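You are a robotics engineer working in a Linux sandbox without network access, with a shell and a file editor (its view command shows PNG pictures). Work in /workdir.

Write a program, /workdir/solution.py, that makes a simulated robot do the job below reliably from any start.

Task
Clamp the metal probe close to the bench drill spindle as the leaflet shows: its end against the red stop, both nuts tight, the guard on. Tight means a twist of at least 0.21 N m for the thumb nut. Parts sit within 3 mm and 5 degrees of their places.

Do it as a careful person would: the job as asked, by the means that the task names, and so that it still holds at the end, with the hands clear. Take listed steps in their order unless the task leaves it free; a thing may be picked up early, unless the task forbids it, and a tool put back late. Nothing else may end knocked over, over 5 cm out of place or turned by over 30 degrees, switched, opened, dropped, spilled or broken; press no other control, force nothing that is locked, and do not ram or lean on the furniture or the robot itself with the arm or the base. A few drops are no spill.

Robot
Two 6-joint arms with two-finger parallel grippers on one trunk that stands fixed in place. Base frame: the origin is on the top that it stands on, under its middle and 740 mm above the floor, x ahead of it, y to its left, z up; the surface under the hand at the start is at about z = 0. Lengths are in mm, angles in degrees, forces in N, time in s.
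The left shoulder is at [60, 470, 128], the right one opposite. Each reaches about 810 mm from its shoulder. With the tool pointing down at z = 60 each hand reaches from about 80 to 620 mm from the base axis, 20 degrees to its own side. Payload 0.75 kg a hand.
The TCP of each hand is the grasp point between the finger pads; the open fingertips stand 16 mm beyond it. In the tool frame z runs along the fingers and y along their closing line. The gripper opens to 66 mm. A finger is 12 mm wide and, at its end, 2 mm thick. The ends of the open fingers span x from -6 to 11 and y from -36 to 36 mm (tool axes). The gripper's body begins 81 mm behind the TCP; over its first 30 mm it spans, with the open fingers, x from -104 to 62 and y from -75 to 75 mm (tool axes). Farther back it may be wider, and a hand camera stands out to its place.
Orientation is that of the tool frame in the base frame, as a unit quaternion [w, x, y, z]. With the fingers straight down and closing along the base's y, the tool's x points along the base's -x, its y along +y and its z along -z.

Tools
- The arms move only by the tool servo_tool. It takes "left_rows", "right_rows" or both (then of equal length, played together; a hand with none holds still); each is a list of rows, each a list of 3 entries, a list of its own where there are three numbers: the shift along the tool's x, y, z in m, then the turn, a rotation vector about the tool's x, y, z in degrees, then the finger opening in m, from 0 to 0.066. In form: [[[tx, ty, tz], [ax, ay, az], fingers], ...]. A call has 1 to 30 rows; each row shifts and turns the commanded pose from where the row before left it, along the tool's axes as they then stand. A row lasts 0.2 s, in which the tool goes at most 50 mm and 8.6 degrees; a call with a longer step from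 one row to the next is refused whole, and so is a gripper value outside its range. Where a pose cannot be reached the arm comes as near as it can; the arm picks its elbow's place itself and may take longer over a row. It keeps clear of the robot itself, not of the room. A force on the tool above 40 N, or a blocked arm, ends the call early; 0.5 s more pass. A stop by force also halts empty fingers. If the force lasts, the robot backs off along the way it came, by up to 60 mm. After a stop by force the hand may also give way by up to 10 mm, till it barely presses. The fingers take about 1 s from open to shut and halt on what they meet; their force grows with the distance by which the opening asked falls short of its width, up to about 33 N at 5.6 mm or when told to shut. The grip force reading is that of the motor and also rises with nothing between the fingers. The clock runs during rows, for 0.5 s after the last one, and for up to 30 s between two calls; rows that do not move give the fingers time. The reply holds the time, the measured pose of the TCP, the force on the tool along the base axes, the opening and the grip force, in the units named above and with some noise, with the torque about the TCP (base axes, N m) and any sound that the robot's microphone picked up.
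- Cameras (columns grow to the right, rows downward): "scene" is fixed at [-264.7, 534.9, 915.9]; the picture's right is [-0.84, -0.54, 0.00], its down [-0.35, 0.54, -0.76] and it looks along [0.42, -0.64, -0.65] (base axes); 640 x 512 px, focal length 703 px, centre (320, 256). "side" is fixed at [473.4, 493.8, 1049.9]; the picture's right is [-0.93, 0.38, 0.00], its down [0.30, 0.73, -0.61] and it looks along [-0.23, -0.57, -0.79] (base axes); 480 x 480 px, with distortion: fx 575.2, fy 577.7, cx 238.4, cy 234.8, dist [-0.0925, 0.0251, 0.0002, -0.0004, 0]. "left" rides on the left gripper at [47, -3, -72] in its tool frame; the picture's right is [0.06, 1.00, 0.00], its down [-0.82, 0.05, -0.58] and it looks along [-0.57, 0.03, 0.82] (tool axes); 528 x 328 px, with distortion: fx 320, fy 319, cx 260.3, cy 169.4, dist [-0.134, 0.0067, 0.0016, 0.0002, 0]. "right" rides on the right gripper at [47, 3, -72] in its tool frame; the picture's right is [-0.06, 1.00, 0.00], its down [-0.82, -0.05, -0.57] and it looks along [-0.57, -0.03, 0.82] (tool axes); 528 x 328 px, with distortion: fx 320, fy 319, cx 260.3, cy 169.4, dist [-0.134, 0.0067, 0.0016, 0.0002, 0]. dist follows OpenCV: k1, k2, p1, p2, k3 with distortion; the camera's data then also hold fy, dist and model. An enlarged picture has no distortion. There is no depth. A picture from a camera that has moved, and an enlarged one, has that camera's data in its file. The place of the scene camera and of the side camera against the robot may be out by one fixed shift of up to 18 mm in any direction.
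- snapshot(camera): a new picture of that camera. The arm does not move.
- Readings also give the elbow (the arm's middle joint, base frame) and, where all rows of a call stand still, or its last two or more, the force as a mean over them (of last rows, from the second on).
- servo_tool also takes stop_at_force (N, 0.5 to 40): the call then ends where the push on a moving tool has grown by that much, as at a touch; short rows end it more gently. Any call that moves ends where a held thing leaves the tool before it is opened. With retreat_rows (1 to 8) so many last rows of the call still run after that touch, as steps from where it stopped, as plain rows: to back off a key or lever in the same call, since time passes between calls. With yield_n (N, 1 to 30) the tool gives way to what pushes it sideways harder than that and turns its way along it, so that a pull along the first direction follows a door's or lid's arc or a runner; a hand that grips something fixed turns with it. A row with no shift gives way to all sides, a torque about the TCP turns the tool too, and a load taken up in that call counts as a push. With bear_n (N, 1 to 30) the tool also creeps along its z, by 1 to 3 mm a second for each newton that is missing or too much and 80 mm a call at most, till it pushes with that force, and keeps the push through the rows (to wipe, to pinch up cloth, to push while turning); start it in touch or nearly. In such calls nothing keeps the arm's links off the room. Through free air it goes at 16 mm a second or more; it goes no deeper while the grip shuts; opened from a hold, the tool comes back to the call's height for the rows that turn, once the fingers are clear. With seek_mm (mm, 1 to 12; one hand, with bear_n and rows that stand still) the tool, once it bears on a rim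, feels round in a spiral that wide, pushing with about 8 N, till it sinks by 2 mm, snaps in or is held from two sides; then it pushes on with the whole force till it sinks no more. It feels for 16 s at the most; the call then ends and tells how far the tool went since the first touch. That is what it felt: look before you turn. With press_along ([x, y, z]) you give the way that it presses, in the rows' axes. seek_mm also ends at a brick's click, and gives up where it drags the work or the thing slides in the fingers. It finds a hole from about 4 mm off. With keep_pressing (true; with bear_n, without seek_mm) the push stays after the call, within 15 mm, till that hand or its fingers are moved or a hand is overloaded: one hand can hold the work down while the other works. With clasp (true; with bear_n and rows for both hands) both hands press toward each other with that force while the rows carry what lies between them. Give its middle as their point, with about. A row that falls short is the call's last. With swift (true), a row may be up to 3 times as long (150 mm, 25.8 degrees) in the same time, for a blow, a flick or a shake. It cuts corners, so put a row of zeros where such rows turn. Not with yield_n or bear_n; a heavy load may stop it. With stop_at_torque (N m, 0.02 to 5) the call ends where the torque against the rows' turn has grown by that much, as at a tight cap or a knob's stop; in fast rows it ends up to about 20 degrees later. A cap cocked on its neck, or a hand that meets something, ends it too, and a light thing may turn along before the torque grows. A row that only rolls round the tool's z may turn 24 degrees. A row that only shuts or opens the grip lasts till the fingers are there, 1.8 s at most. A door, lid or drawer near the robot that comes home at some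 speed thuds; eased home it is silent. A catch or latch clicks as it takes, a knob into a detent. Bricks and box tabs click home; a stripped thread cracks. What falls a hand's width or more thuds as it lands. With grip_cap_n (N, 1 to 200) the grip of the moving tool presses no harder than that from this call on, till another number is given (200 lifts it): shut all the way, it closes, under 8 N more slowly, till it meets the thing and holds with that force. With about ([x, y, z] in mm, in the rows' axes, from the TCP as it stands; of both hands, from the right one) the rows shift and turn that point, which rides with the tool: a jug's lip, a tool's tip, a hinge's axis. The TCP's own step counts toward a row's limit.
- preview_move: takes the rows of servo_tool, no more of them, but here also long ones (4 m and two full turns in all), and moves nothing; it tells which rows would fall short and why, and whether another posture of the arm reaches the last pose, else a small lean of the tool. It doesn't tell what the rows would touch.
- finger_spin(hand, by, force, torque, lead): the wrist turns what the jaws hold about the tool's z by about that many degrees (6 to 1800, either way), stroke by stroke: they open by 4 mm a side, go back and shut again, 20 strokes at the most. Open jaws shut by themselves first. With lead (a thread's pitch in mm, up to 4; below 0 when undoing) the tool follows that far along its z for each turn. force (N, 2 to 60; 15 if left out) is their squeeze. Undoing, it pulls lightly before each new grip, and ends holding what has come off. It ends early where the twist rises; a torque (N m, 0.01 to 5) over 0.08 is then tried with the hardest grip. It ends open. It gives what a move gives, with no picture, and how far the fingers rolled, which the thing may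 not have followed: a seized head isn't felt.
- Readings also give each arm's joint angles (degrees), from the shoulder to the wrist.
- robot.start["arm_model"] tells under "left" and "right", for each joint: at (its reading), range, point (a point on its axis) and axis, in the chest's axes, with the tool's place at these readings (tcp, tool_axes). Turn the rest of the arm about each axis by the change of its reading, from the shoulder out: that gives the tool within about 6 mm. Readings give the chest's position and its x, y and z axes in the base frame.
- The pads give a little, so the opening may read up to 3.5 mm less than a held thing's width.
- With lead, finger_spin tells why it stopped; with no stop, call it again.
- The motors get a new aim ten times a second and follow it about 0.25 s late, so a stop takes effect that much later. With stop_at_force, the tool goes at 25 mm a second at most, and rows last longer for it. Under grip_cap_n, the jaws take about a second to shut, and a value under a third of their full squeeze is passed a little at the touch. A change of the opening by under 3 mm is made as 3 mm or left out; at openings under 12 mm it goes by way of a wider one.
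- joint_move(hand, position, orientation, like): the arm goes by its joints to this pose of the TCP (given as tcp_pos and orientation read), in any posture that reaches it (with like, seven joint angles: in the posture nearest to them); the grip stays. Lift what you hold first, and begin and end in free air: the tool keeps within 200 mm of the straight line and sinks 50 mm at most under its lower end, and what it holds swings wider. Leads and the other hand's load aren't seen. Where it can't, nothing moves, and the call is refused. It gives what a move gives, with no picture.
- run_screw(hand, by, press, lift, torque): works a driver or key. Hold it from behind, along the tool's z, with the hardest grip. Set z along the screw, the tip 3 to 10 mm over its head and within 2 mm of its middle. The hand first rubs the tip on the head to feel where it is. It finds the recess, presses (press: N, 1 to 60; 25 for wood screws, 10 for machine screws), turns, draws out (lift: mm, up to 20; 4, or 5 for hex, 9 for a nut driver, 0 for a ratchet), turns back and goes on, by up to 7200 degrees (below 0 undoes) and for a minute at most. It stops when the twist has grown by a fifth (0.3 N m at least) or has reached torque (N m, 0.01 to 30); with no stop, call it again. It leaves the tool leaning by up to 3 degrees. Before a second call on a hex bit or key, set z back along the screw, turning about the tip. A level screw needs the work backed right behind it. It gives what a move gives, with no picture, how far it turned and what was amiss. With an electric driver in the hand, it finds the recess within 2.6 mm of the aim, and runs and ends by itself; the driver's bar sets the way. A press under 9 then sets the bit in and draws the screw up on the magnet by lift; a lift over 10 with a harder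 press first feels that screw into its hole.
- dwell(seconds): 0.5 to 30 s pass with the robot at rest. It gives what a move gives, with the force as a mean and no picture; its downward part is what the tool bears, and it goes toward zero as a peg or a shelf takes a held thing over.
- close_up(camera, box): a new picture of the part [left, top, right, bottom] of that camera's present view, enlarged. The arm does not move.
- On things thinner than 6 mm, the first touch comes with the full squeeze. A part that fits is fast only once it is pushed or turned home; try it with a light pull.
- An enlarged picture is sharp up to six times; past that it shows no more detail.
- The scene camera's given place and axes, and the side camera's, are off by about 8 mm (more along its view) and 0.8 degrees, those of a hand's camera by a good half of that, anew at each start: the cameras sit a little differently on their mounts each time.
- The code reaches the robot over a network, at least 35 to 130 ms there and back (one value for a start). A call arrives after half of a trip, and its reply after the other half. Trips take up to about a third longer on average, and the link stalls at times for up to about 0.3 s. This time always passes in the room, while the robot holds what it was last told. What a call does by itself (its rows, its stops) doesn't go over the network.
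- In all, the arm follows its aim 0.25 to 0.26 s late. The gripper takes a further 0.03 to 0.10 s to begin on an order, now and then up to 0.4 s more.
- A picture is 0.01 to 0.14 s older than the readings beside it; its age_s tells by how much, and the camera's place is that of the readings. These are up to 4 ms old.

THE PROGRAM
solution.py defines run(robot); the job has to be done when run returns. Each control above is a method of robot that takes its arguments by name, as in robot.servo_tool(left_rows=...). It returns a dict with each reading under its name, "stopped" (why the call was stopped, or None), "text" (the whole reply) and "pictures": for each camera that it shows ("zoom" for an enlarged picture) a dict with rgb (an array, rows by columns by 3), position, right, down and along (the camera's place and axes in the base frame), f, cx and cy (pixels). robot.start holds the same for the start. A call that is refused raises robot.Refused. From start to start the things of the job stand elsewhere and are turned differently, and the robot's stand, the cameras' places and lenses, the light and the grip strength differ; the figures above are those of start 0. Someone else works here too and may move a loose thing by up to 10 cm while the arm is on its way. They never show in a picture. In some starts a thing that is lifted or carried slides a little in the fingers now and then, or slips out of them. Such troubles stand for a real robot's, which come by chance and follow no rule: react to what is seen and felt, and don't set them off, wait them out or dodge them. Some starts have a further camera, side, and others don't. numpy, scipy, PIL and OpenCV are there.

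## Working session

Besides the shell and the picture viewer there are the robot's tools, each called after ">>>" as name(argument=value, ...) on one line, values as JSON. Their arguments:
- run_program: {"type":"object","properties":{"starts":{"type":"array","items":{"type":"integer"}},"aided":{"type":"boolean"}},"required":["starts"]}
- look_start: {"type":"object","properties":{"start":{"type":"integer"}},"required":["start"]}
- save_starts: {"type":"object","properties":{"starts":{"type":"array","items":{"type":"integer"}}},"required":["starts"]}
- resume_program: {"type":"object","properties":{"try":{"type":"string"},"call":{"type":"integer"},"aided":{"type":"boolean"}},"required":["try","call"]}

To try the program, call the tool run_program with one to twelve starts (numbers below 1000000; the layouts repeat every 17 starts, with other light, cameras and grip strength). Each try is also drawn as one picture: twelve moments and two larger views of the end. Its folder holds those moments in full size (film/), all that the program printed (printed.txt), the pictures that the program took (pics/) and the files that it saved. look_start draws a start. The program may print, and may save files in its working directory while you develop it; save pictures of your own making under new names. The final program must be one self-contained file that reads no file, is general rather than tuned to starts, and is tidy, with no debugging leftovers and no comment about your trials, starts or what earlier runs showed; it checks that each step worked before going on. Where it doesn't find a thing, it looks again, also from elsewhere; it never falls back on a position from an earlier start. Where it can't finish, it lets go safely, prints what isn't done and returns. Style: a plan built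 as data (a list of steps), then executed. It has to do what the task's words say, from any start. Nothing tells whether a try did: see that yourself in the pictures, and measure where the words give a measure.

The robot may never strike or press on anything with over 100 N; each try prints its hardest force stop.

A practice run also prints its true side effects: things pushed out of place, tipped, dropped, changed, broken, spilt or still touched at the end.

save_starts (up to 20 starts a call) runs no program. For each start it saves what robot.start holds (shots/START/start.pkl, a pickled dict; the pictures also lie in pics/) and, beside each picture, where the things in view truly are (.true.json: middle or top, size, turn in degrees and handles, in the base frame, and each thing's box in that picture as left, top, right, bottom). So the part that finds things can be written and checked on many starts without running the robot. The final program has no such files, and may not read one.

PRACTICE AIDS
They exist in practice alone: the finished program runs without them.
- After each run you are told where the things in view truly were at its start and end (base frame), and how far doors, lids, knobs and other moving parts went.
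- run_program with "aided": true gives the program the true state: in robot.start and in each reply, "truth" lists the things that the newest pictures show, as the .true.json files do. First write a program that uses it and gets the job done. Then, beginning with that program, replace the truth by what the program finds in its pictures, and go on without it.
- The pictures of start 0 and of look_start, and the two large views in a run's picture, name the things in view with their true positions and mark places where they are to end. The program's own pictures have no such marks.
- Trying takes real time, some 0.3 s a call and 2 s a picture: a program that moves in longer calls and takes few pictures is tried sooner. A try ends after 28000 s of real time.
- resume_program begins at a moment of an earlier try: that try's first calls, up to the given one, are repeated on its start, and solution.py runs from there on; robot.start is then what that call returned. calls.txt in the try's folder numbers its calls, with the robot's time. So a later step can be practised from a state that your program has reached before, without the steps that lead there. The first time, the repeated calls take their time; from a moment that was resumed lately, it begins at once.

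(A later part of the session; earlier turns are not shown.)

```bash
cd /workdir; cat src/85_choose.py; sed -n 1,330p src/90_job.py
```

```text
# --------------------------------------------------------------------------- choosing grasps

STANDOFF = 55.0  # from where the hand looks at a part before it takes it
HOVER = 25.0  # how high over its pin a part arrives


class Grasp(NamedTuple):
    """A way to hold a part: the tool's pose in the part's frame, and how far askew the hand comes."""
    tool: np.ndarray
    pinch: Pinch
    lean: float
    cost: float
    swivel: float = 0.0
    roll: float = 0.0

    @property
    def opening(self):
        return FULL_OPENING if self.swivel or self.roll else min(self.pinch.width + 14, FULL_OPENING)

    @property
    def square(self):
        return self._replace(swivel=0.0, roll=0.0)

    def neighbours(self, kind):
        """This grasp and those that lean a little otherwise: a part let go so near to a rest falls into it."""
        near = [other for other in grasps(kind) if other.pinch is self.pinch
                and other.tool[:3, 1] @ self.tool[:3, 1] > 0 and abs(wrap(other.lean - self.lean)) <= 10]
        return sorted(near, key=lambda other: abs(wrap(other.lean - self.lean)))

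    def sides(self, kind, pose):
        """The poses of the tool, pointing down more than sideways, with the part at this pose."""
        tools = [alike @ self.tool for alike in kind.alike(pose)]
        return [spun(turned(tool, TIP, self.roll * np.cross(EZ, tool[:3, 1])), TIP, self.swivel)
                for tool in tools if tool[2, 2] < -0.62 and abs(tool[2, 1]) < 0.5]


@functools.lru_cache(None)
def grasps(kind):
    """All ways to hold a kind; the lean is toward the side without the camera, from upright."""
    out = []
    for rank, pinch in enumerate(kind.pinches):
        up = kind.rests[0][2, :3]
        up = up if abs(up @ pinch.closing) < 0.5 else np.roll(up, 1)
        for side, lean in itertools.product((1,) if kind.round else (1, -1), range(-180, 180, 5)):
            upright = frame(np.c_[np.cross(side * pinch.closing, up), side * pinch.closing, up], pinch.point)
            tool = upright @ turn(y=lean) @ DOWN @ shift(*pinch.depth_at(lean) * EZ - TIP)
            out.append(Grasp(tool, pinch, lean, 6.0 * rank))
    return out


@functools.lru_cache(None)
def tippings(kind):
    """For each rest, how often a part must be tipped over till it is upright, and the grasps that bring it nearer."""
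    def usable(grasp, rest):
        return any(carry(tool, BODY_CORNERS)[:, 2].min() > 6 and carry(tool, FINGER)[:, 2].min() > 0.5
                   and abs(tool[2, 1]) < 0.15 for tool in grasp.sides(kind, rest))

    out, nearer = {0: (0, [])}, [kind.rests[0]]
    for count in (1, 2, 3):
        for number, rest in enumerate(kind.rests):
            ways = [grasp for grasp in grasps(kind) if number not in out and usable(grasp, rest)
                    and any(usable(other, goal) for other in grasp.neighbours(kind) for goal in nearer)]
            if ways:
                out[number] = count, ways
        nearer = [kind.rests[number] for number in out]
    return out


class Chooser:
    """Works out how the hand can take a part and put it down, with room to spare."""

    def __init__(self, bench):
        self.bench, self.arm, self.room = bench, bench.arm, bench.room
        self.shunned = []  # poses of the tool at which taking a part has failed
        self.least = 0.0  # the least ease with which a part is taken up

    def space(self, grasp, part=None, pose=None):
        """The room round a grasp. Where a part at this pose seems to sink into the bench, the bench is that low."""
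        floor = 0.0 if pose is None else min(part.kind.lowest(pose), 0.0)
        return Space(self.arm.chain, self.room.points(self.arm.held, part), floor, grasp.opening)

    def near_foot(self, tool):
        foot = self.room.fixed['foot']
        return gap(BODY_PLANES + finger_planes(34), tool, carry(foot.pose, foot.points)) < 22

    def best_side(self, part, pose, grasp, rises=(40,)):
        """The ease and the tool's pose on the best side of a part at this pose."""
        best, tools = (-np.inf, None), grasp.sides(part.kind, pose)
        tools.sort(key=lambda tool: 200 * abs(tool[2, 1]) - self.arm.chain.slack(tool))
        space = self.space(grasp, part, pose) if tools else None
        for tool in tools:
            ease = space.ease([tool, back(tool, 20), back(tool, STANDOFF), *(raised(tool, rise) for rise in rises)])
            failures = sum(np.abs(untwist(inv(tool) @ other)).max() < 12 for other in self.shunned)
            ease = max(ease - 6 * failures - 10 * abs(tool[2, 1]), min(ease, 0))
            if ease > max(best[0], self.least - 1) and self.near_foot(tool) and not self.arm.may_reach(tool):
                continue
            best = max(best, (ease, tool), key=lambda option: option[0])
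            if ease >= Space.AMPLE - 0.5:
                break
        return best

    def place_side(self, step, part, grasp):
        rise = step.rise + HOVER
        return self.best_side(part, self.bench.plate @ step.goal, grasp, (rise / 2, rise))

    def endings(self, step, part):
        """The grasps with which a step can be carried out, each with its ease and its cost, the best first."""
        options = [(self.place_side(step, part, grasp)[0], grasp.cost + abs(grasp.lean - step.lean) / 10, grasp)
                   for grasp in grasps(step.kind)]
        return sorted((option for option in options if option[0] >= 0), key=lambda option: option[1] - option[0])

    def direct(self, endings, part, pose):
        """The merit of the best of these grasps for a part at this pose, the grasp, and the tool's pose."""
        best = (-np.inf, None, None)
        for place_ease, cost, grasp in endings:
            if place_ease - cost > best[0]:
                ease, tool = self.best_side(part, pose, grasp)
                if ease >= self.least and min(ease, place_ease) - cost > best[0]:
                    best = (min(ease, place_ease) - cost, grasp, tool)
        return best

    def holds(self, part):
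        """Ways to take a part up as it lies, each with its merit and the tool's pose; askew only where need be."""
        out = []
        for rolls, swivels in (((0,), (0,)), ((0,), (-1, -0.5, 0.5, 1)), ((-1, -0.7, 0.7, 1), (-1, -0.5, 0, 0.5, 1))):
            for grasp in grasps(part.kind) if max([hold[0] for hold in out], default=0) < 3 else []:
                askew = {(a * grasp.pinch.swivel, b * grasp.pinch.roll) for a in swivels for b in rolls
                         if (grasp.pinch.swivel or not a) and (grasp.pinch.roll or not b)}
                for swivel, roll in askew:
                    hold = grasp._replace(swivel=swivel, roll=roll)
                    ease, tool = self.best_side(part, part.pose, hold)
                    if ease >= self.least:
                        awkward = (abs(swivel) + abs(roll)) / 6 + angle_between(-tool[:3, 2], EZ) / 15
                        out.append((ease - grasp.cost - awkward, hold, tool))
        return out

    def stations(self, part, rest, spots):
        """Poses in which a part would lie in this rest at these spots of the bench."""
        kind = part.kind
        yaws = (0,) if kind.round and abs(rest[2, 2]) > 0.9 else sorted(range(-180, 180, 30), key=abs)
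        poses = (shift(*spot) @ turn(z=yaw) @ rest @ shift(*-kind.middle) for spot in spots for yaw in yaws)
        return (raised(pose, -kind.lowest(pose)) for pose in poses)

    def detour(self, endings, parts):
        """A part, the grasp and the tool's pose to take it, and the grasp and its pose to lay it down more handily."""
        kind = parts[0].kind
        holds = [(*hold, part) for part in parts for hold in self.holds(part)]
        spots = {part: self.bench.spots(part) for part in parts}

        def leads_on(part, pose, number, least):
            if number == 0:
                return self.direct(endings[:12], part, pose)[0] > least
            return any(self.best_side(part, pose, grasp)[0] >= max(least, 0) for grasp in tippings(kind)[number][1])

        @functools.lru_cache(None)
        def good_stations(part, number, least):
            poses = self.stations(part, kind.rests[number], spots[part])
            return list(itertools.islice((pose for pose in poses if leads_on(part, pose, number, least)), 30))

        for number, least in itertools.product(tippings(kind), (4, -4, -np.inf)):
            options = [(merit - abs(wrap(put.lean - grasp.lean)) / 2, part, grasp, tool, put)
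                       for merit, grasp, tool, part in holds for put in grasp.neighbours(kind)
                       if any(abs(side[2, 1]) < 0.15 for side in put.sides(kind, kind.rests[number]))]
            for _, part, grasp, tool, put in sorted(options, key=lambda option: -option[0]):
                for pose in good_stations(part, number, least):
                    if self.best_side(part, pose, put)[0] >= max(least, 0):
                        return part, grasp, tool, put, pose
        return None


# --------------------------------------------------------------------------- turning nuts

TIGHT = 0.21  # N m


class Spinner:
    """Turns one thumb nut clockwise, stroke by stroke, with the hand leaning as the drill lets it."""

    def __init__(self, fitter, step):
        self.fitter, self.bench, self.arm, self.step = fitter, fitter.bench, fitter.arm, step
        self.nut = min((part for part in fitter.room.parts if part.kind is NUT),
                       key=lambda part: np.linalg.norm((part.pose - self.seat)[:2, 3]))
        self.height = (inv(self.seat) @ self.nut.pose)[2, 3]
        self.angle, self.grasp, self.first = self.longest_stroke()
        self.seated, self.friction = False, None

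    @property
    def seat(self):
        return self.bench.plate @ self.step.goal

    def longest_stroke(self):
        """The longest free stroke round the nut: its angle, the grasp, and the angle at which it begins."""
        step, options = self.step, []
        for grasp in grasps(NUT):
            if grasp.pinch is NUT.pinches[0] and abs(grasp.lean - step.lean) <= 10:
                space = self.fitter.chooser.space(grasp, self.nut)
                tools = [self.seat @ turn(z=-angle) @ grasp.tool for angle in range(0, 360, 5)]
                free = [space.ease([tool, raised(tool, step.rise + 4)]) > 3 for tool in tools]
                for first, tool in enumerate(tools):
                    count = [*np.roll(free, -first)[:34], False].index(False) - 1
                    if count > 3 and space.ease([back(tool, STANDOFF)]) > 0:
                        options.append((5 * count, grasp, 5 * first))
        if not options:
            raise Trouble('there is no room to turn the thumb nut')
        return max(options, key=lambda option: option[0] - abs(option[1].lean - step.lean))

    def at(self, angle, press=0.0):
        """The tool's pose so far into a stroke."""
        return raised(self.seat @ turn(z=-self.first - angle) @ self.grasp.tool, self.height - press)

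    def approach(self):
        arm = self.arm
        log('  stroke', self.angle, self.grasp.lean, arm.chain.joints(self.at(0)))  #dev
        arm.opening = self.grasp.opening
        arm.travel(back(self.at(0), STANDOFF))
        self.bench.sight_plate(arm.look())
        arm.settle(back(self.at(0), 15), self.at(0)[:3, 2], inv(self.grasp.tool)[:3, 3])
        arm.glide(self.at(0), pace=4)

    def look(self):
        """See how high the nut stands. It is seated when it is down, or nearly so and has not followed the strokes."""
        nut, views = self.nut, self.fitter.views_of(self.nut)
        fit = fit_shape(NUT.shape, views, nut.pose, [1, 1, 3, 2, 2, 1], 2.0, self.bench.room.bodies(nut))
        log('  nut', untwist(inv(self.seat) @ fit.pose), round(fit.score, 2), truth(self.arm, 'thumb nut'))  #dev
        seen = (inv(self.seat) @ fit.pose)[2, 3] if fit.score > 0.45 else self.height
        self.seated = seen < (2.0 if self.seated or seen > self.height + 0.6 else 0.3)
        self.height = max(seen, -0.5)

    def swing_back(self, gripped=True):
        """Open the jaws and go back to where a stroke begins."""
        arm = self.arm
        missed = gripped and abs(arm.width - self.grasp.pinch.width) > 4
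        reached = np.clip(self.angle / 2 + wrap(heading(self.at(0) @ inv(arm.pose)) - self.angle / 2), 0, self.angle)
        self.height -= PITCH * reached / 360 * gripped
        self.nut.pose = raised(self.seat, self.height)
        arm.grip(self.grasp.opening)
        arm.follow([self.at(angle) for angle in [*np.linspace(reached, 0, int(reached / 20) + 2)[1:], 0]], swift=True)
        arm.learn_sag(0.3)
        if missed:
            raise Trouble('the jaws have missed the thumb nut')

    def run_down(self):
        """A quick stroke, which ends where the nut resists."""
        arm, high = self.arm, self.height > 1.2
        press, stroke = 3 if self.height > self.step.rise - 1.5 else 1, self.angle if high else min(self.angle, 90)
        poses = [self.at(angle, press) for angle in np.linspace(0, stroke, int(stroke / 8) + 2)[1:]]
        arm.opening = 0.0
        self.seated = bool(arm.follow([arm.bound_for, *poses], stop_at_torque=0.3 if high else 0.22))
        log('  turned', 0, arm.reply['clock'], round(self.height, 1), arm.width)  #dev
        self.swing_back()

    def feel(self, opening):
        """Make a slow stroke, and give the torques about the nut that are read on the way, evened out."""
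        arm, torques = self.arm, []
        arm.opening = opening
        for angle in np.arange(0, min(self.angle, 44), 2.0):
            arm.follow([self.at(angle)] * 3)
            torques.append(arm.torque_about(self.nut.pose[:3, 3])[2])
            log('  tighter', 0, 0, round(torques[-1], 2), arm.width) if not opening else None  #dev
        log('  FELT', np.array(torques))  #dev
        self.swing_back(gripped=not opening)
        return ndimage.uniform_filter1d(torques[1:], 4)

    def draw_up(self):
        """A slow stroke; give the nut's highest torque. The joints' friction is what it reads with open jaws."""
        if self.friction is None:
            self.friction = self.feel(self.grasp.opening)
        torque = (self.feel(0.0) - self.friction).max()
        self.seated = torque > 0.08
        return torque


# --------------------------------------------------------------------------- handling parts


class Fitter:
    """Takes parts up and puts them where they belong."""

    TRIES = 10
    PATIENCE = 900.0  # s after which a step is not tried again
    AT_STOP = 1.8  # the gap between the probe's end and the stop that the camera cannot tell from none

    def __init__(self, bench):
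        self.bench, self.arm, self.room = bench, bench.arm, bench.room
        self.chooser = Chooser(bench)
        self.grasp, self.origin = None, None
        self.probe_gap, self.doubts = 0.0, []

    @property
    def hold(self):
        """The grasp as it has turned out."""
        return self.grasp._replace(tool=inv(self.arm.in_hand))

    @property
    def overhang(self):
        """How much lower the held part may hang, once it has swung round in the fingers."""
        return min(self.arm.held.kind.size / 2, 35)

    # ----- measuring

    def views_of(self, part):
        view = self.arm.look()
        return [view, self.arm.zoom(view, carry(part.pose, part.kind.shape.points))]

    def measure(self, part):
        """Fit a part that lies loose; tell how far it is from where it was thought to be, and if it is flipped."""
        views, blockers = self.views_of(part), self.room.bodies(part, self.room.fixed.get('rest'))
        if part.kind is PROBE:
            fit, flipped = fit_probe(views, [part.pose], [4, 4, 0.1, 0.1, 0.1, 4], blockers), False
        else:
            others = [shift(*5 * way) @ part.pose for way in ring(6)]
            others += [spun(part.pose, part.kind.middle, angle) for angle in (-16, -8, 8, 16)]
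            for guesses, quarters in (([part.pose], False), ([part.pose, *others], True)):
                fit, flipped = fit_any_way_up(part.kind, views, guesses, [4, 4, 0.7, 1, 1, 8], blockers, quarters)
                if fit.score > (0.66 if part.kind is STRAP else 0.56) and not flipped:
                    break
        moved_by = np.linalg.norm(carry(fit.pose, part.kind.middle) - part.middle)
        log('  measure', untwist(fit.pose), round(fit.score, 2), round(moved_by, 1), 'FLIPPED' * flipped)  #dev
        if fit.score < 0.42:
            return np.inf, False
        part.pose, part.merit = laid_flat(part.kind, fit.pose), Bench.SURE
        if not flipped:
            part.pose = raised(part.pose, carry(fit.pose, part.kind.middle)[2] - part.middle[2])
        return moved_by, flipped

    def range_probe(self, probe):
        """One view does not tell how high a thin rod lies: take two, side by side."""
        arm, here, views = self.arm, self.arm.bound_for, []
        for side in (-1, 1):
            poses = [raised(here, 25) @ shift(y=aside * side) for aside in (30, 20, 10, 0)]
            arm.travel(next((pose for pose in poses if arm.space().ease([pose]) > 0), here))
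            views.append(arm.look())
        arm.travel(here)
        rays = carry(probe.pose, [-PROBE_HALF * EZ, PROBE_HALF * EZ]) - probe.seen_from
        rays /= rays[:, 2:]
        blockers = self.room.bodies(probe, self.room.fixed.get('rest'))
        for levels in ([(z, z) for z in range(2, 52, 6)], itertools.permutations(range(2, 52, 8), 2)):
            ends = [probe.seen_from + rays * (np.array(pair) - probe.seen_from[2])[:, None] for pair in levels]
            guesses = [probe.pose, *(probe_pose((a + b) / 2, b - a) for a, b in ends)]
            fit = fit_probe(views, guesses, [5, 5, 5, 4, 4, 4], blockers)
            log('  ranged', fit.pose[:3, 3], round(90 - tilt(fit.pose), 1), round(fit.score, 2))  #dev
            if fit.score > 0.45:
                break
        else:
            return np.inf
        level, along = fit.pose[2, 3], fit.pose[:3, 2]
        for usual in (PROBE_RADIUS, PROBE_RADIUS + PROBE.level, PLATE_HEIGHT + PROBE_HEIGHT):
            if abs(level - usual) < 5 and abs(along[2]) < 0.035:
                level, along = usual, along * [1, 1, 0]
        probe.pose = probe_pose((*fit.pose[:2, 3], level), along)
        probe.pose = probe.pose @ shift(z=probe_slide(views, probe.pose) or 0.0)
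        probe.seen_from = views[-1].eye
        if level == PROBE_RADIUS + PROBE.level:
            self.room.fixed['rest'] = Solid.of(PROBE_REST, probe.pose, 5)
        return 0.0

    def measure_held(self):
        """Fit the part in the fingers; tell how far it has slid."""
        arm, part = self.arm, self.arm.held
        part.pose = arm.pose @ arm.in_hand
        views = self.views_of(part)
        tool = views[0].pose @ inv(arm.calibration.mount)
        for view in views:
            view.blockers = moved(finger_planes(round(arm.width + 2)), tool)
            view.pose = views[0].pose
        guess = tool @ arm.in_hand
        fit = self.fit_held_probe(views, guess) if part.kind is PROBE else self.fit_held(views, guess, tool)
        change = untwist(inv(guess) @ fit.pose)
        log('  held', change, round(fit.score, 2), 'width', arm.width)  #dev
        self.bench.sight_plate(views[0])
        if fit.score < 0.3:
            return np.inf
        arm.in_hand, part.pose = inv(tool) @ fit.pose, fit.pose
        return np.linalg.norm(change[:3]) + 0.3 * np.linalg.norm(change[3:])

    def fit_held(self, views, guess, tool):
        """Where a part does not show as it should, try it slid in the fingers, and then swung round in them."""
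        shape, doubt = self.arm.held.kind.shape, in_axes([2, 1, 2, 1.5, 3, 1.5], self.arm.in_hand)
        pivot, best = carry(inv(guess) @ tool, TIP - 2 * EZ), Fit(guess)
        for slides in ([(0, 0, 0)], itertools.product((-4, 0, 4), (-3, 0, 4, 8), (-12, 0, 12)),
                       itertools.product((0,), (0, 4), [*range(-84, -20, 12), *range(24, 90, 12)])):
            poses = [shift(*aside * tool[:3, 0] - down * EZ) @ turned(guess, pivot, pitch * tool[:3, 1])
                     for aside, down, pitch in slides]
            fit = max((fit_shape(shape, views, pose, doubt, 2.0) for pose in poses), key=lambda f: f.score * f.support)
            if len(poses) > 1:
                fit = fit_shape(shape, views, fit.pose, doubt, 2.0)
            if fit.score > best.score + 0.06:
                best = fit
            if best.score > 0.56:
                break
        return best

    def fit_held_probe(self, views, guess):
        """An end that shows much nearer than it should tells that the probe has sunk in the fingers."""
        fit = best_fit(PROBE.shape, views, [guess], [1, 0.05, 0.05, 0.05, 0.05, 1.5], 2.0)
        slide = probe_slide(views, fit.pose) or 0.0
        log('  slide', round(slide, 1))  #dev
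        ends = carry(fit.pose, [PROBE_HALF * EZ, -PROBE_HALF * EZ])
        sight = ends[np.argmax(ends @ views[0].pose[:3, 2])] - views[0].eye
        sunk = slide * (sight @ fit.pose[:3, 2]) * sight[2] / (sight[:2] @ sight[:2])
        fit.pose = fit.pose @ shift(z=slide) if abs(slide) < 2 else raised(fit.pose, -np.clip(sunk, 0, 10))
        return fit

    def sits(self, step, part):
        """Whether the camera shows a part in its place."""
        goal = nearest(part.kind.alike(self.bench.plate @ step.goal), part.pose)
        if part.kind is PROBE:
            return self.probe_sits(part, goal)
        views, blockers = self.views_of(part), self.room.bodies(part)
        fit, _ = fit_any_way_up(part.kind, views, [goal, part.pose], [2, 2, 2, 2, 2, 3], blockers)
        off = untwist(inv(goal) @ fit.pose)
        log('  result', off, round(fit.score, 2))  #dev
        if fit.score > 0.42:
            part.pose = fit.pose
        askew = np.abs(off[3:]).max() > (10 if part.kind is COLLAR else 5)
        return fit.score > 0.42 and np.all(np.abs(off[:3]) < (3.4, 3.4, 2.8)) and not askew

    def probe_sits(self, probe, goal):
        """Whether the probe lies along the grooves, with its end near the stop; note how near."""
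        stop = next(part for part in self.room.parts if part.kind is STOP and part.mounted)
        views, blockers = self.views_of(stop), self.room.bodies(probe, stop)
        at_stop = fit_shape(STOP.shape, views, stop.pose, [2, 2, 0.05, 0.05, 0.05, 0.05], 2.0,
                            blockers + moved(probe.bodies, goal))
        goal = shift(*(at_stop.pose - stop.pose)[:3, 3]) @ goal
        fit = best_fit(PROBE.shape, views[:1], [goal], [3, 0.05, 0.05, 0.05, 0.05, 2], 2.0, blockers)
        off, slide = untwist(inv(goal) @ fit.pose), probe_slide(views, fit.pose)
        log('  result', off, round(fit.score, 2), 'end', slide, 'stop', (at_stop.pose - stop.pose)[:3, 3], round(at_stop.score, 2))  #dev
        probe.seen_from, self.probe_gap = views[0].eye, np.inf if slide is None else abs(slide)
        return fit.score > 0.4 and abs(off[0]) < 2 and np.abs(off[3:]).max() < 1.5 and self.probe_gap < 5

    # ----- taking up and putting down

    def pick(self, part, grasp, tool):
        """Look at a part from close by, take it, and lift it."""
        arm, name = self.arm, part.kind.name
        self.chooser.shunned.append(tool)
        arm.opening = FULL_OPENING
        arm.travel(back(tool, STANDOFF))
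        moved_by, flipped = (self.range_probe(part), False) if part.kind is PROBE else self.measure(part)
        if flipped:
            self.bench.make_sure(part)
            raise Trouble(f'the {name} lies the other way round')
        if moved_by > 12:
            self.bench.find_again(part)
            raise Trouble(f'the {name} is not where it was')
        tool = nearest(grasp.sides(part.kind, part.pose) or [tool], tool)
        if self.chooser.space(grasp, part, part.pose).ease([tool, back(tool, 32)]) < Space.LEAST:
            raise Trouble(f'the {name} lies otherwise than it seemed to')
        try:
            tool = self.close_on(part, grasp, tool)
        except Trouble:
            arm.grip(grasp.opening)
            arm.glide(back(tool, STANDOFF))
            raise
        self.chooser.shunned.pop()
        arm.glide(raised(tool, self.bench.lift(part)), pace=6)
        if self.measure_held() == np.inf:
            self.put_back()
            raise Trouble(f'the {name} does not show in the fingers as it should')

    def close_on(self, part, grasp, tool):
        """Bring the fingers round a part and shut them; give the pose of the tool there."""
        arm, before = self.arm, part.pose
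        arm.opening = grasp.opening
        arm.settle(back(tool, 22), tool[:3, 2], tolerance=min(1.5, (grasp.opening - grasp.pinch.width) / 6))
        moved_by, flipped = self.measure(part)
        if moved_by > 3 or flipped:
            raise Trouble(f'the {part.kind.name} has moved')
        tool = part.pose @ inv(before) @ tool
        squares = grasp.square.sides(part.kind, part.pose) if grasp.swivel or grasp.roll else []
        square = nearest(squares or [tool], tool)
        arm.glide(tool, pace=4)
        above = carry(arm.pose, TIP)[2] - carry(tool, TIP)[2]
        if above > 0.6:
            arm.glide(raised(tool, -min(above, 2.0)))
        log('  at grasp', untwist(inv(tool) @ arm.pose), carry(arm.pose, TIP), round(above, 1))  #dev
        arm.grip(0)
        log('  gripped', arm.width, arm.reply['right_finger_force'], untwist(inv(tool) @ arm.pose))  #dev
        if not max(grasp.pinch.width - 3.5, 0.4) < arm.width < grasp.pinch.width + 1.5:
            raise Trouble(f'the fingers missed the {part.kind.name}')
        part.pose = nearest(part.kind.alike(part.pose), square @ inv(grasp.tool))
        self.grasp, self.origin = grasp.square, part.pose
        in_hand = inv(arm.pose) @ tool @ inv(square) @ part.pose
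        arm.held, arm.held_width = part, arm.width
        arm.in_hand = shift(y=-carry(in_hand, grasp.pinch.point)[1]) @ in_hand  # midway between the fingers
        return tool

    def release(self):
        """Let go, and draw the hand back."""
        arm = self.arm
        arm.held.pose, arm.held = arm.pose @ arm.in_hand, None
        arm.grip(self.grasp.opening)
        arm.glide(back(arm.bound_for, STANDOFF), pace=10)

    def set_down(self, pose):
        """Put the held part on the bench at this pose; where it hangs askew, lower it till the bench bears it."""
        arm, part = self.arm, self.arm.held
        tool = self.chooser.best_side(part, pose, self.grasp)[1]
        if tool is None:
            raise Trouble(f'the {part.kind.name} cannot be put down there')
```

```bash
cd /workdir; sed -n 330,630p src/90_job.py; cat dev/y3.py dev/replay.py
```

```text
            raise Trouble(f'the {part.kind.name} cannot be put down there')
        pose, hanging = tool @ inv(self.grasp.tool), self.overhang
        arm.travel(raised(tool, HOVER + hanging))
        shows = self.measure_held() < np.inf
        flat = pose @ inv(arm.in_hand)
        if shows and self.chooser.space(self.grasp).ease([raised(flat, 1.5), raised(flat, HOVER)]) > -2:
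            arm.glide(raised(flat, HOVER + hanging / 2), raised(flat, 6))
            arm.glide(raised(flat, -1), pace=4)
        else:
            hanging = max(part.kind.lowest(pose) - part.kind.lowest(tool @ arm.in_hand), 0) if shows else hanging
            for rise in np.linspace(hanging + 3, -1, int(hanging / 3) + 2):
                arm.glide(raised(tool, rise), pace=5)
                log('  touch', round(rise, 1), round((arm.pose - tool)[2, 3] - rise, 1))  #dev
                if (arm.pose - tool)[2, 3] - rise > 5:
                    break
        self.release()
        part.pose, part.seen_from = pose, carry(arm.pose, arm.calibration.mount[:3, 3])

    def put_back(self):
        """Put the held part where it lay, or else on some free spot, or else straight down."""
        arm, part, chooser = self.arm, self.arm.held, self.chooser
        kind, spots = part.kind, self.bench.spots(part)
        poses = itertools.chain([self.origin] if kind is PROBE or kind.lowest(self.origin) < 2 else [],
                                *(chooser.stations(part, kind.rests[number], spots) for number in tippings(kind)))
        roomy = (pose for pose in poses if chooser.best_side(part, pose, self.grasp)[0] >= 0)
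        for pose in itertools.chain(itertools.islice(roomy, 30), [self.origin]):
            tool = chooser.best_side(part, pose, self.grasp)[1]
            if tool is not None and arm.way_to(raised(tool, HOVER + self.overhang)):
                return self.set_down(pose)
        arm.glide(raised(arm.bound_for, -kind.lowest(arm.pose @ arm.in_hand)), pace=4, stop_at_force=15)
        self.release()

    def fetch(self, step):
        """Take up a part for a step, in a grasp with which it can be put in its place."""
        bench, chooser = self.bench, self.chooser
        bench.search(bench.plate[:3, 3], lambda: [step.kind] * (not bench.loose(step.kind)))
        parts = [part for part in bench.loose(step.kind) if bench.on_plate(part.middle)] or bench.loose(step.kind)
        if not parts:
            raise Trouble(f'no {step.kind.name} is to be seen')
        endings = chooser.endings(step, parts[0])
        for _ in range(5):
            (_, grasp, tool), part = max(((chooser.direct(endings, part, part.pose), part) for part in parts),
                                         key=lambda option: option[0][0])
            if grasp is not None:
                log('direct', part.middle, grasp.lean, grasp.cost)  #dev
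                return self.pick(part, grasp, tool)
            detour = chooser.detour(endings, parts)
            if detour is None:
                break
            part, grasp, tool, put, pose = detour
            log('detour', part.middle, grasp[2:], put.lean, untwist(pose))  #dev
            self.pick(part, grasp, tool)
            self.grasp, parts = put, [part]
            self.set_down(pose)
        chooser.least = Space.LEAST + 1
        for part in parts:
            bench.find_again(part)
        raise Trouble(f'there is no way to hold the {step.kind.name}')

    # ----- fitting

    def height(self, step):
        """How far the held part stands above its place."""
        return (self.arm.pose @ self.arm.in_hand)[2, 3] - (self.bench.plate @ step.goal)[2, 3]

    def line_up(self, step):
        """Bring a part to rest just over its pin; give the tool's pose with the part in its place."""
        arm, bench, loosely = self.arm, self.bench, step._replace(goal=raised(step.goal, 1.5))
        if arm.held is None:
            self.fetch(step)
        ease, tool = self.chooser.place_side(loosely, arm.held, self.hold)
        if ease > Space.LEAST:
            place = raised(inv(bench.plate) @ tool @ arm.in_hand, -1.5)
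            arm.travel(raised(tool, step.rise + HOVER))
            for attempt in range(5):
                slid = self.measure_held()
                tool = bench.plate @ place @ inv(arm.in_hand)
                if slid == np.inf or self.chooser.space(self.grasp).ease([raised(tool, 1.5)]) < Space.LEAST:
                    break
                if attempt == 4 or attempt and slid < 0.9:
                    return tool
                if slid > 3:
                    arm.glide(raised(tool, step.rise + 14))
                arm.settle(raised(tool, step.rise + 4), -EZ, arm.in_hand[:3, 3])
        self.put_back()
        raise Trouble(f'the {step.kind.name} has slid too far in the fingers')

    def lower(self, step, tool, height, past):
        """Push the part down to a height, feeling round for the hole if it halts above; tell if it got past."""
        arm = self.arm
        arm.glide(raised(tool, height), pace=4)
        log('  down', height, round(self.height(step), 1), untwist(inv(tool) @ arm.pose), arm.reply['right_ft_force'])  #dev
        for radius in (1.2, 2.2, 3.2):
            if self.height(step) < past:
                return True
            arm.follow([shift(*radius * way) @ raised(tool, height) for way in [*ring(10), 0 * EX]])
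            log('  wiggled', radius, round(self.height(step), 1), untwist(inv(tool) @ arm.pose), arm.reply['right_ft_force'])  #dev
        return self.height(step) < past

    def slide_on(self, step):
        """Put a part on its pins."""
        arm = self.arm
        tool = self.line_up(step)
        for height, past in [*((entry - 11, entry - 5.5) for entry in step.entries if entry > 11), (-4, 2.5)]:
            if not self.lower(step, tool, height, past):
                arm.glide(raised(tool, step.rise + HOVER))
                raise Trouble(f'the {step.kind.name} does not go onto its pin')
        arm.glide(tool)
        self.leave(step)

    def lay_in(self, step):
        """Lower the probe into the grooves, between the stop and the spindle, and push it to the stop."""
        arm, along = self.arm, self.bench.plate[:3, 1]
        tool = self.line_up(step._replace(goal=shift(y=2.0) @ step.goal))
        arm.glide(raised(tool, -2), pace=3)
        log('  down', untwist(inv(tool) @ arm.pose), arm.reply['right_ft_force'])  #dev
        if self.height(step) > 4:
            arm.glide(raised(tool, step.rise + HOVER))
            self.put_back()
            raise Trouble('the probe does not go down into the grooves')
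        arm.glide(shift(*-7 * along) @ raised(tool, -1), pace=1.5)
        log('  slid', untwist(inv(tool) @ arm.pose), arm.reply['right_ft_force'])  #dev
        self.leave(step)
        if self.probe_gap > self.AT_STOP:
            self.push_home(step)

    def push_home(self, step):
        """Before the probe is clamped, see that it still touches the stop; slide it there if it does not."""
        arm, probe = self.arm, next(part for part in self.room.parts if part.kind is PROBE and part.mounted)
        endings = self.chooser.endings(step, probe)
        for pushes_left in reversed(range(4 if endings else 0)):
            grasp = endings[0][2]
            tool = self.chooser.place_side(step, probe, grasp)[1]
            arm.opening = FULL_OPENING
            arm.travel(back(tool, STANDOFF))
            if self.confirm(step, probe) and self.probe_gap < self.AT_STOP or not pushes_left:
                return
            arm.travel(back(tool, STANDOFF))
            arm.opening = grasp.opening
            arm.settle(back(tool, 22), tool[:3, 2])
            arm.glide(tool, pace=4)
            arm.grip(0)
            arm.glide(shift(*-6 * self.bench.plate[:3, 1]) @ tool, pace=1.5)
            arm.grip(grasp.opening)
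            arm.glide(back(arm.bound_for, STANDOFF), pace=10)

    def leave(self, step):
        """Let the part go and see that it is in its place."""
        part = self.arm.held
        self.release()
        if not self.confirm(step, part):
            raise Trouble(f'the {part.kind.name} does not sit in its place')

    def confirm(self, step, part):
        """Look, if need be from elsewhere, whether a part is in its place."""
        self.arm.grip(FULL_OPENING)
        bearing, goal = heading(self.arm.pose @ inv(DOWN)), self.bench.plate @ step.goal
        for aside in (0, 30, -30):
            if aside:
                self.bench.look_at(carry(goal, part.kind.middle), 170, bearing + aside, (15, 30, 0))
            if self.sits(step, part):
                part.pose, part.mounted = goal, True
                return True
        return False

    def tighten(self, step):
        """Run a nut down onto its seat, and turn it on till two strokes have shown it tight."""
        spinner, torques = Spinner(self, step), []
        spinner.approach()
        try:
            for count in range(int(14 * 360 / spinner.angle)):
                if spinner.seated or count % 4 == 0:
                    spinner.look()
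                if not spinner.seated:
                    spinner.run_down()
                    continue
                torques.append(spinner.draw_up())
                log('  TWISTS', np.array(torques)); spinner.look()  #dev
                firm = sorted(torque for torque in torques if torque > TIGHT / 2)
                if len(firm) > 1 and firm[-2] > TIGHT * (1.5 if len(firm) < 5 else 1):
                    print(f'{step.title}: tight at {firm[-2]:.2f} N m')
                    return
                if len(firm) == 8:
                    self.doubts.append(f'{step.title}: the jaws slip at {firm[-2]:.2f} N m')
                    return
            raise Trouble('the thumb nut does not come tight')
        finally:
            self.arm.grip(spinner.grasp.opening)
            self.arm.glide(back(self.arm.bound_for, STANDOFF), pace=10)

    # ----- going on after trouble

    def recover(self, step):
        """Look for a part that has left the fingers; tell if it has fallen into its place."""
        arm, part = self.arm, self.arm.held
        if not arm.slipped:
            return False
        part.pose, arm.held = arm.pose @ arm.in_hand, None
        goal = self.bench.plate @ step.goal
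        if np.linalg.norm((part.pose - goal)[:2, 3]) < 8:
            arm.grip(self.grasp.opening)
            arm.glide(back(arm.bound_for, STANDOFF), pace=10)
            if self.confirm(step, part):
                return True
        arm.grip(FULL_OPENING)
        self.bench.find_again(part)
        return False

    def do(self, step):
        """Carry a step out, and try again where it goes wrong."""
        began, self.chooser.least = self.arm.reply['clock'], 0.0
        for tries_left in reversed(range(self.TRIES)):
            try:
                return self.recover(step) or step.action(self, step)
            except Exception as trouble:  # whatever spoils one try, the next starts from new pictures
                if not isinstance(trouble, Trouble): import traceback; print(traceback.format_exc())  #dev
                print(f'{step.title}: {trouble}')
                if not tries_left or self.arm.reply['clock'] - began > self.PATIENCE:
                    raise

    def stand_back(self):
        """Put down what the hand holds, and take it clear of the work."""
        arm = self.arm
        try:
            if arm.held is not None and not arm.slipped:
                self.put_back()
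        finally:
            arm.held = None
            arm.grip(FULL_OPENING)
            arm.travel(arm.home)


# --------------------------------------------------------------------------- the job


class Step(NamedTuple):
    title: str
    action: Callable
    kind: Kind
    goal: np.ndarray  # the part's pose on the plate
    entries: tuple  # the heights over its place at which the part meets its pins
    lean: float = 35.0  # the lean of the hand that shows the part best

    @property
    def rise(self):
        return self.entries[0]


def on_studs(title, action, kind, level, pins, lean=35.0):
    return [Step(f'{title} {which}', action, kind, shift(STUD_X, y, level), tuple(top - level for top in pins), lean)
            for which, y in zip(('by the drill', 'by the end stop'), STUD_YS)]


PROBE_PLACE = shift(PROBE_X, STOP_Y + STOP_RADIUS + PROBE_HALF, PROBE_HEIGHT) @ ON_SIDE

PLAN = [
    *on_studs('Fit the cradle', Fitter.slide_on, CRADLE, 0.0, (STUD_HEIGHT, GUIDE_HEIGHT)),
    Step('Fit the end stop', Fitter.slide_on, STOP, shift(PROBE_X, STOP_Y), (STOP_PIN_HEIGHT,), lean=0.0),
    Step('Lay the probe in', Fitter.lay_in, PROBE, PROBE_PLACE, (16,), lean=10.0),
    *on_studs('Fit the strap', Fitter.slide_on, STRAP, 25.5, (STUD_HEIGHT, GUIDE_HEIGHT), lean=20.0),
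    *on_studs('Fit the collar', Fitter.slide_on, COLLAR, 35.5, (STUD_HEIGHT,), lean=15.0),
    *on_studs('Put on the thumb nut', Fitter.slide_on, NUT, THREAD_HEIGHT, (STUD_HEIGHT,)),
    Step('See that the probe is at the stop', Fitter.push_home, PROBE, PROBE_PLACE, (16,), lean=10.0),
    *on_studs('Tighten the thumb nut', Fitter.tighten, NUT, 44.5, (THREAD_HEIGHT,)),
    Step('Fit the guard', Fitter.slide_on, GUARD, shift(GUARD_X, GUARD_Y), (GUARD_PIN_HEIGHT,), lean=45.0),
]


def run(robot):
    bench = Bench(robot)
    fitter = Fitter(bench)
    left = list(PLAN)
    first = load_state(bench)  #dev
    left = left[first or 0:]  #dev
    if first is not None: bench.survey = lambda: None  #dev
    try:
        bench.survey()
        while left:
            save_state(bench, len(PLAN) - len(left))  #dev
            if len(PLAN) - len(left) >= DEV['until']: return  #dev
            log('=====', left[0].title)  #dev
            fitter.do(left[0])
            left.pop(0)
    except Exception as trouble:
        if not isinstance(trouble, Trouble): import traceback; print(traceback.format_exc())  #dev
        print(f'Giving up: {trouble}')
    save_state(bench, 99)  #dev
    try:
        fitter.stand_back()
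    except Exception as trouble:
        print(f'The hand cannot stand back: {trouble}')
    undone = [*fitter.doubts, *(step.title for step in left)]
    if fitter.probe_gap > Fitter.AT_STOP:
        undone.append('The pictures do not show that the probe touches the stop')
    print('Not done: ' + '; '.join(undone) if undone else 'The probe is clamped and the guard is on.')
exec(open('/workdir/dev/replay.py').read())
run='024_start413'
b=replay(run,16); print(b.arm.calibration.values, b.plate[:3,3])
pickle.dump((b.arm.calibration.values,b.arm.calibration.sights),open('/tmp/c413.pkl','wb'))
for pairs in ([('542_right','543_zoom'),('547_right','548_zoom')],[('551_right','552_zoom'),('554_right','555_zoom')],[('545_right','543_zoom')]):
    views=[b.see(a) for a,_ in pairs]; zooms=[b.see(z) for _,z in pairs]
    outl=[b.strays(v,NUT) for v in views]; print([len(o) for o in outl], [np.ptp(o[0],axis=0) for o in outl if o])
    if not all(outl): continue
    outl=[o[0] for o in outl]
    for g in fit_outlines(NUT,views,outl): print('guess',carry(g,NUT.middle),g[:3,2])
    fit=b.fit_stray(NUT,views,zooms,outl); print(carry(fit.pose,NUT.middle),fit.pose[:3,2],fit.score,fit.support)
    pickle.dump(([ (v.picture,v.pose,v.blockers) for v in views+zooms],outl),open('/tmp/v413_%s.pkl'%pairs[0][0][:3],'wb'))
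    mont([overlay(v,[(NUT.shape,fit.pose)],1) for v in views+zooms],2,'/workdir/pics/n%s.png'%pairs[0][0][:3])
# offline calibration from the pictures of a clean run
exec(open('/workdir/dev/lib.py').read())
def picture(run,name):
    p=json.load(open(f'/workdir/runs/{run}/pics/{name}.json')); p['rgb']=np.array(Image.open(f'/workdir/runs/{run}/pics/{name}.png').convert('RGB')); return p
def names(run): return sorted((os.path.basename(f)[:-4] for f in glob.glob(f'/workdir/runs/{run}/pics/*.png') if 'right' in f or 'zoom' in f),key=lambda n:int(n.split('_')[0]))
def replay(run,upto=40):
    start=pickle.load(open('/workdir/runs/023_start400/states.pkl','rb'))[0]['start']
    N=names(run); first=picture(run,N[0])
    start['pictures']['right']['rgb']=first['rgb']
    b=Bench(FakeRobot(start)); arm=b.arm; arm.reply=dict(start)
    def put(p,width=None):
        tool=camera_pose(p)@inv(arm.calibration.given_mount)
        q=Rotation.from_matrix(tool[:3,:3]).as_quat()
        arm.reply.update(right_tcp_pos=tool[:3,3],right_orientation=[q[3],*q[:3]])
        if width: arm.reply['right_gripper_width']=width
        return arm.view(p)
    it=iter([n for n in N if not n.startswith('000')])
    arm.grip=lambda o: arm.reply.update(right_gripper_width=o)
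    arm.look=lambda: put(picture(run,next(it))); arm.zoom=lambda *a: put(picture(run,next(it)))
    b.sight_fingers()
    b.see=lambda name,width=66: put(picture(run,name),width)
    for n in list(it)[:upto]:
        if 'zoom' in n: continue
        v=b.see(n)
        ('plate' in b.room.fixed and b.sight_plate(v)) or (len(arm.calibration.sights)<9 and b.sight_plate(v,afresh=True))
    return b
```

```bash
cd /workdir; cat dev/ed.py dev/mk.sh dev/mocks.sh; cat src/30_models.py | sed -n 1,126p; grep -n "dev" dev/lib.py | head
```

```text
def sub(p,*pairs):
    p='/workdir/'+p; s=open(p).read()
    for a,b in pairs:
        assert s.count(a)==1,(p,a,s.count(a))
        s=s.replace(a,b)
    open(p,'w').write(s)
def cut(p,start,end,new):
    """replace from the start marker up to (not including) the end marker"""
    p='/workdir/'+p; s=open(p).read()
    assert s.count(start)==1,(p,start,s.count(start))
    i=s.index(start); j=s.index(end,i+len(start)) if end else len(s)
    open(p,'w').write(s[:i]+new+s[j:])
#!/bin/bash
cd /workdir
if [ "$1" = final ]; then cat src/[0-9]*.py | grep -v '#dev$' > solution.py
elif [ -z "$1" ]; then cat src/[0-9]*.py dev/hooks.py > solution.py
else cat src/[0-9]*.py dev/hooks.py "$@" > solution.py; fi
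python3 -m py_compile solution.py && echo built $(wc -l < solution.py)
#!/bin/bash
# mocks.sh "seed troubles" layouts...
cd /workdir; a=$1; shift
printf '%s\n' "$@" | xargs -P2 -I{} sh -c "OMP_NUM_THREADS=1 timeout ${T:-280} python3 dev/mock.py {} $a > /tmp/m{}.txt 2>&1"
for s in "$@"; do grep -E 'MOCK|[a-z]: the|: there|: no |: a pose|Error|Giving|cannot|RESULT' /tmp/m$s.txt | cut -c1-150 | uniq -c | tail -${N:-6}; done
# --------------------------------------------------------------------------- the kit and the hand
# The plate's frame lies in the middle of its top, with y toward the drill and x toward the column.
# A part's frame lies on its underside, in the axis of the hole that finds its pin first.

PLATE_HALF = np.array([65.0, 138.0])
PLATE_HEIGHT = 16.0
STUD_X, STUD_YS, STUD_HEIGHT = -16.0, (18.0, -68.0), 62.0
THREAD_HEIGHT, PITCH = 52.0, 1.25  # above its thread a stud is plain
GUIDE_X, GUIDE_HEIGHT = -39.0, 44.0
PROBE_X, PROBE_HEIGHT, PROBE_HALF, PROBE_RADIUS = 3.0, 23.2, 90.0, 1.75
STOP_Y, STOP_RADIUS, STOP_PIN_HEIGHT = -109.4, 11.0, 22.0
GUARD_X, GUARD_Y, GUARD_PIN_HEIGHT = -41.0, 96.0, 12.0
SPINDLE, COLUMN = (3.0, 96.0), (47.0, 96.0)
SCREWS = ((54.0, -118.0), (-54.0, -118.0), (-54.0, 111.0))

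TALLEST = 270.0  # nothing on the bench reaches higher

# Upright cylinders as (x, y, radius, foot, top).
DRILL = [(*SPINDLE, 10, 19, 29), (*SPINDLE, 9, 29, 88), (*SPINDLE, 23.5, 88, 215), (*SPINDLE, 28.5, 125, 163),
         (*COLUMN, 16, 0, 12), (*COLUMN, 11.5, 0, 200), (*COLUMN, 24, 125, 163), (25, 96, 24, 125, 163),
         (20, 96, 22, 215, 238), (62, 100, 22, 170, 238)]
PINS = ([(STUD_X, y, 3.8, 0, STUD_HEIGHT) for y in STUD_YS] + [(GUIDE_X, y, 3.0, 0, GUIDE_HEIGHT) for y in STUD_YS]
        + [(PROBE_X, STOP_Y, 4.0, 0, STOP_PIN_HEIGHT)]
        + [(GUARD_X, GUARD_Y + y, 2.5, 0, GUARD_PIN_HEIGHT) for y in (-22, 22)])


def cylinder(x, y, radius, foot, top):
    return np.vstack([[x, y, z] + radius * ring(12) for z in (foot, top)])


def plate_shape():
    shape = Shape(1.2)
    for axis, side in itertools.product((0, 1), (-1, 1)):
        out, along = side * np.eye(3)[axis], np.eye(3)[1 - axis] * PLATE_HALF[1 - axis]
        middle = out * (PLATE_HALF[axis] - 0.2)
        shape.line(middle - along - 0.4 * out, middle + along - 0.4 * out, EZ, EZ + out, False, 1.5, 3.0)
        shape.line(middle - along - 0.4 * EZ, middle + along - 0.4 * EZ, out, EZ + out, True, 1.0, 3.0)
    shape.body(corners((*-PLATE_HALF, -PLATE_HEIGHT), (*PLATE_HALF, 0)))
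    for x, y, radius, _, top in PINS:
        cone = 2.3 if top == STUD_HEIGHT else 1.2
        shape.lathe((x, y), [(radius, 0), (radius, top - cone), (radius - 1.15, top)], (1, 2), 0.25)
    for screw in SCREWS:
        shape.lathe(screw, [(3.85, 0), (3.85, 2.5), (3.35, 3)], weight=2.0)
    shape.lathe(COLUMN, [(15.9, 0), (15.9, 11), (15, 12)], weight=0.5)
    shape.lathe(SPINDLE, [(10, 19.2), (10, 28.3)], weight=0.5)
    for body in DRILL[1:4] + DRILL[5:8]:
        shape.body(cylinder(*body))
    return shape


def cradle_shape():
    shape = Shape(1.5).prism([(-35, 0), (33, 0), (33, 24), (22.5, 24), (19, 20.5), (15.5, 24), (-35, 24)], 14)
    for z, up in ((24, 1), (0, -1)):
        shape.hole((0, 0, z), 4.25, up=up).hole((-23, 0, z), 3.35, up=up)
    for low, high in ((-35, 15.5), (22.5, 33)):
        shape.body(corners((low, -14, 0), (high, 14, 24)))
    return shape.body(corners((-35, -14, 0), (33, 14, 20.5)))


def strap_shape():
    shape = Shape(1.3).prism([(-33, -2), (-29, -2), (-29, 0), (28, 0), (28, 10), (-33, 10)], 10)
    for x, radius in ((0, 4.25), (-23, 3.25)):
        shape.hole((x, 0, 10), radius).hole((x, 0, 0), radius, 1.5, -1)
    return shape.body(corners((-33, -10, 0), (28, 10, 10))).body(corners((-33, -10, -2), (-29, 10, 0)))


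def collar_shape():
    shape = Shape(0.8).lathe((0, 0), [(8.9, 0), (9.5, 0.6), (9.5, 8.4), (8.9, 9)], (0, 1, 2, 3))
    shape.bodies = [np.vstack([shape.bodies[0], [*-way, 4.5]]) for way in ring(8)]  # one can see through its bore
    return shape.hole((0, 0, 9), 4.5, 1.0).hole((0, 0, 0), 4.5, 1.0, -1)


def nut_shape():
    shape = Shape(1.0).lathe((0, 0), [(8.0, 0), (8.6, 0.6), (8.6, 7)], (0, 1))
    shape.lathe((0, 0), [(14, 7), (14.8, 7.8), (14.8, 18.2), (14, 19)], (0, 3))
    return shape.hole((0, 0, 19), 4.1).hole((0, 0, 0), 4.1, 1.1, -1)


def stop_shape():
    return Shape(1.0).lathe((0, 0), [(11, 0), (11, 34.5), (9.5, 36)], (0, 1, 2)).hole((0, 0, 0), 4.2, up=-1)


def guard_shape():
    shape = Shape(1.3).box((-1.3, -30.5, 21), (1.3, 30.5, 58), crease=False)
    shape.bodies.clear()  # the pane is clear
    shape.box((-8, -31, 0), (8, 31, 13.6)).body(corners((-3.4, -16, 13), (3.4, 16, 19)))
    return shape.hole((0, -22, 13.6), 2.7, 0.3).hole((0, 22, 13.6), 2.7, 0.3)


def probe_shape():
    """The probe lies along its own z."""
    return Shape(2.5).lathe((0, 0), [(PROBE_RADIUS, -PROBE_HALF), (PROBE_RADIUS, PROBE_HALF)], (0, 1), 1.0)


PLATE = plate_shape()

TIP = np.array([3.3, 0.0, 17.2])  # the middle of the fingertips, in the tool's frame
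FULL_OPENING = 66.0
FINGER = np.array([(-1.7, -0.1, 17.2), (8.3, -0.1, 17.2), (-1.7, 2, 17.2), (8.3, 2, 17.2), (-24, 6, -45), (21, 6, -45),
                   (-24, 16, -45), (21, 30, -45), (-24, 6, -72), (21, 6, -72), (-24, 30, -72), (21, 30, -72)])
HAND_BODY = [
    np.array([(x, side * y, z) for z in (-97, -76) for x, y in ((-22, 75), (18, 75), (30, 20)) for side in (-1, 1)]),
    corners((30, -12, -88), (62, 12, -64)),  # the hand camera
    np.array([(x, y, z) for y in (-22, 22)
              for x, z in ((-60, -82), (-104, -100), (-94, -132), (-20, -125), (-20, -95))]),
    corners((-42, -26, -225), (24, 26, -97))]  # the wrist

FOREARM = {2: [corners((-25, -48, -24), (70, 48, 24)), corners((70, -21, -16), (200, 21, 16))],  # by joint frame
           3: [corners((198, -23, -23), (265, 45, 23)), corners((265, -25, -23), (323, 25, 23))]}


def finger_points(opening):
    return [(FINGER + [0, opening / 2, 0]) * [1, side, 1] for side in (-1, 1)]


def finger_shape(opening):
    shape = Shape(1.0)
    toward_camera = (1, 0, -1)
    for side in (-1, 1):
        for a, b in (((8.3, -0.16, 17.3), (-1.65, -0.16, 17.3)), ((8.3, 1.5, 17.3), (14.15, 14.5, -12)),
                     ((-1.65, -0.16, 17.3), (-15.95, 3.85, -22))):
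            a, b = ((np.array(p) + [0, opening / 2, 0]) * [1, side, 1] for p in (a, b))
            shape.line(a, b, toward_camera, toward_camera)
    return shape


3:_here='/workdir/dev'
```

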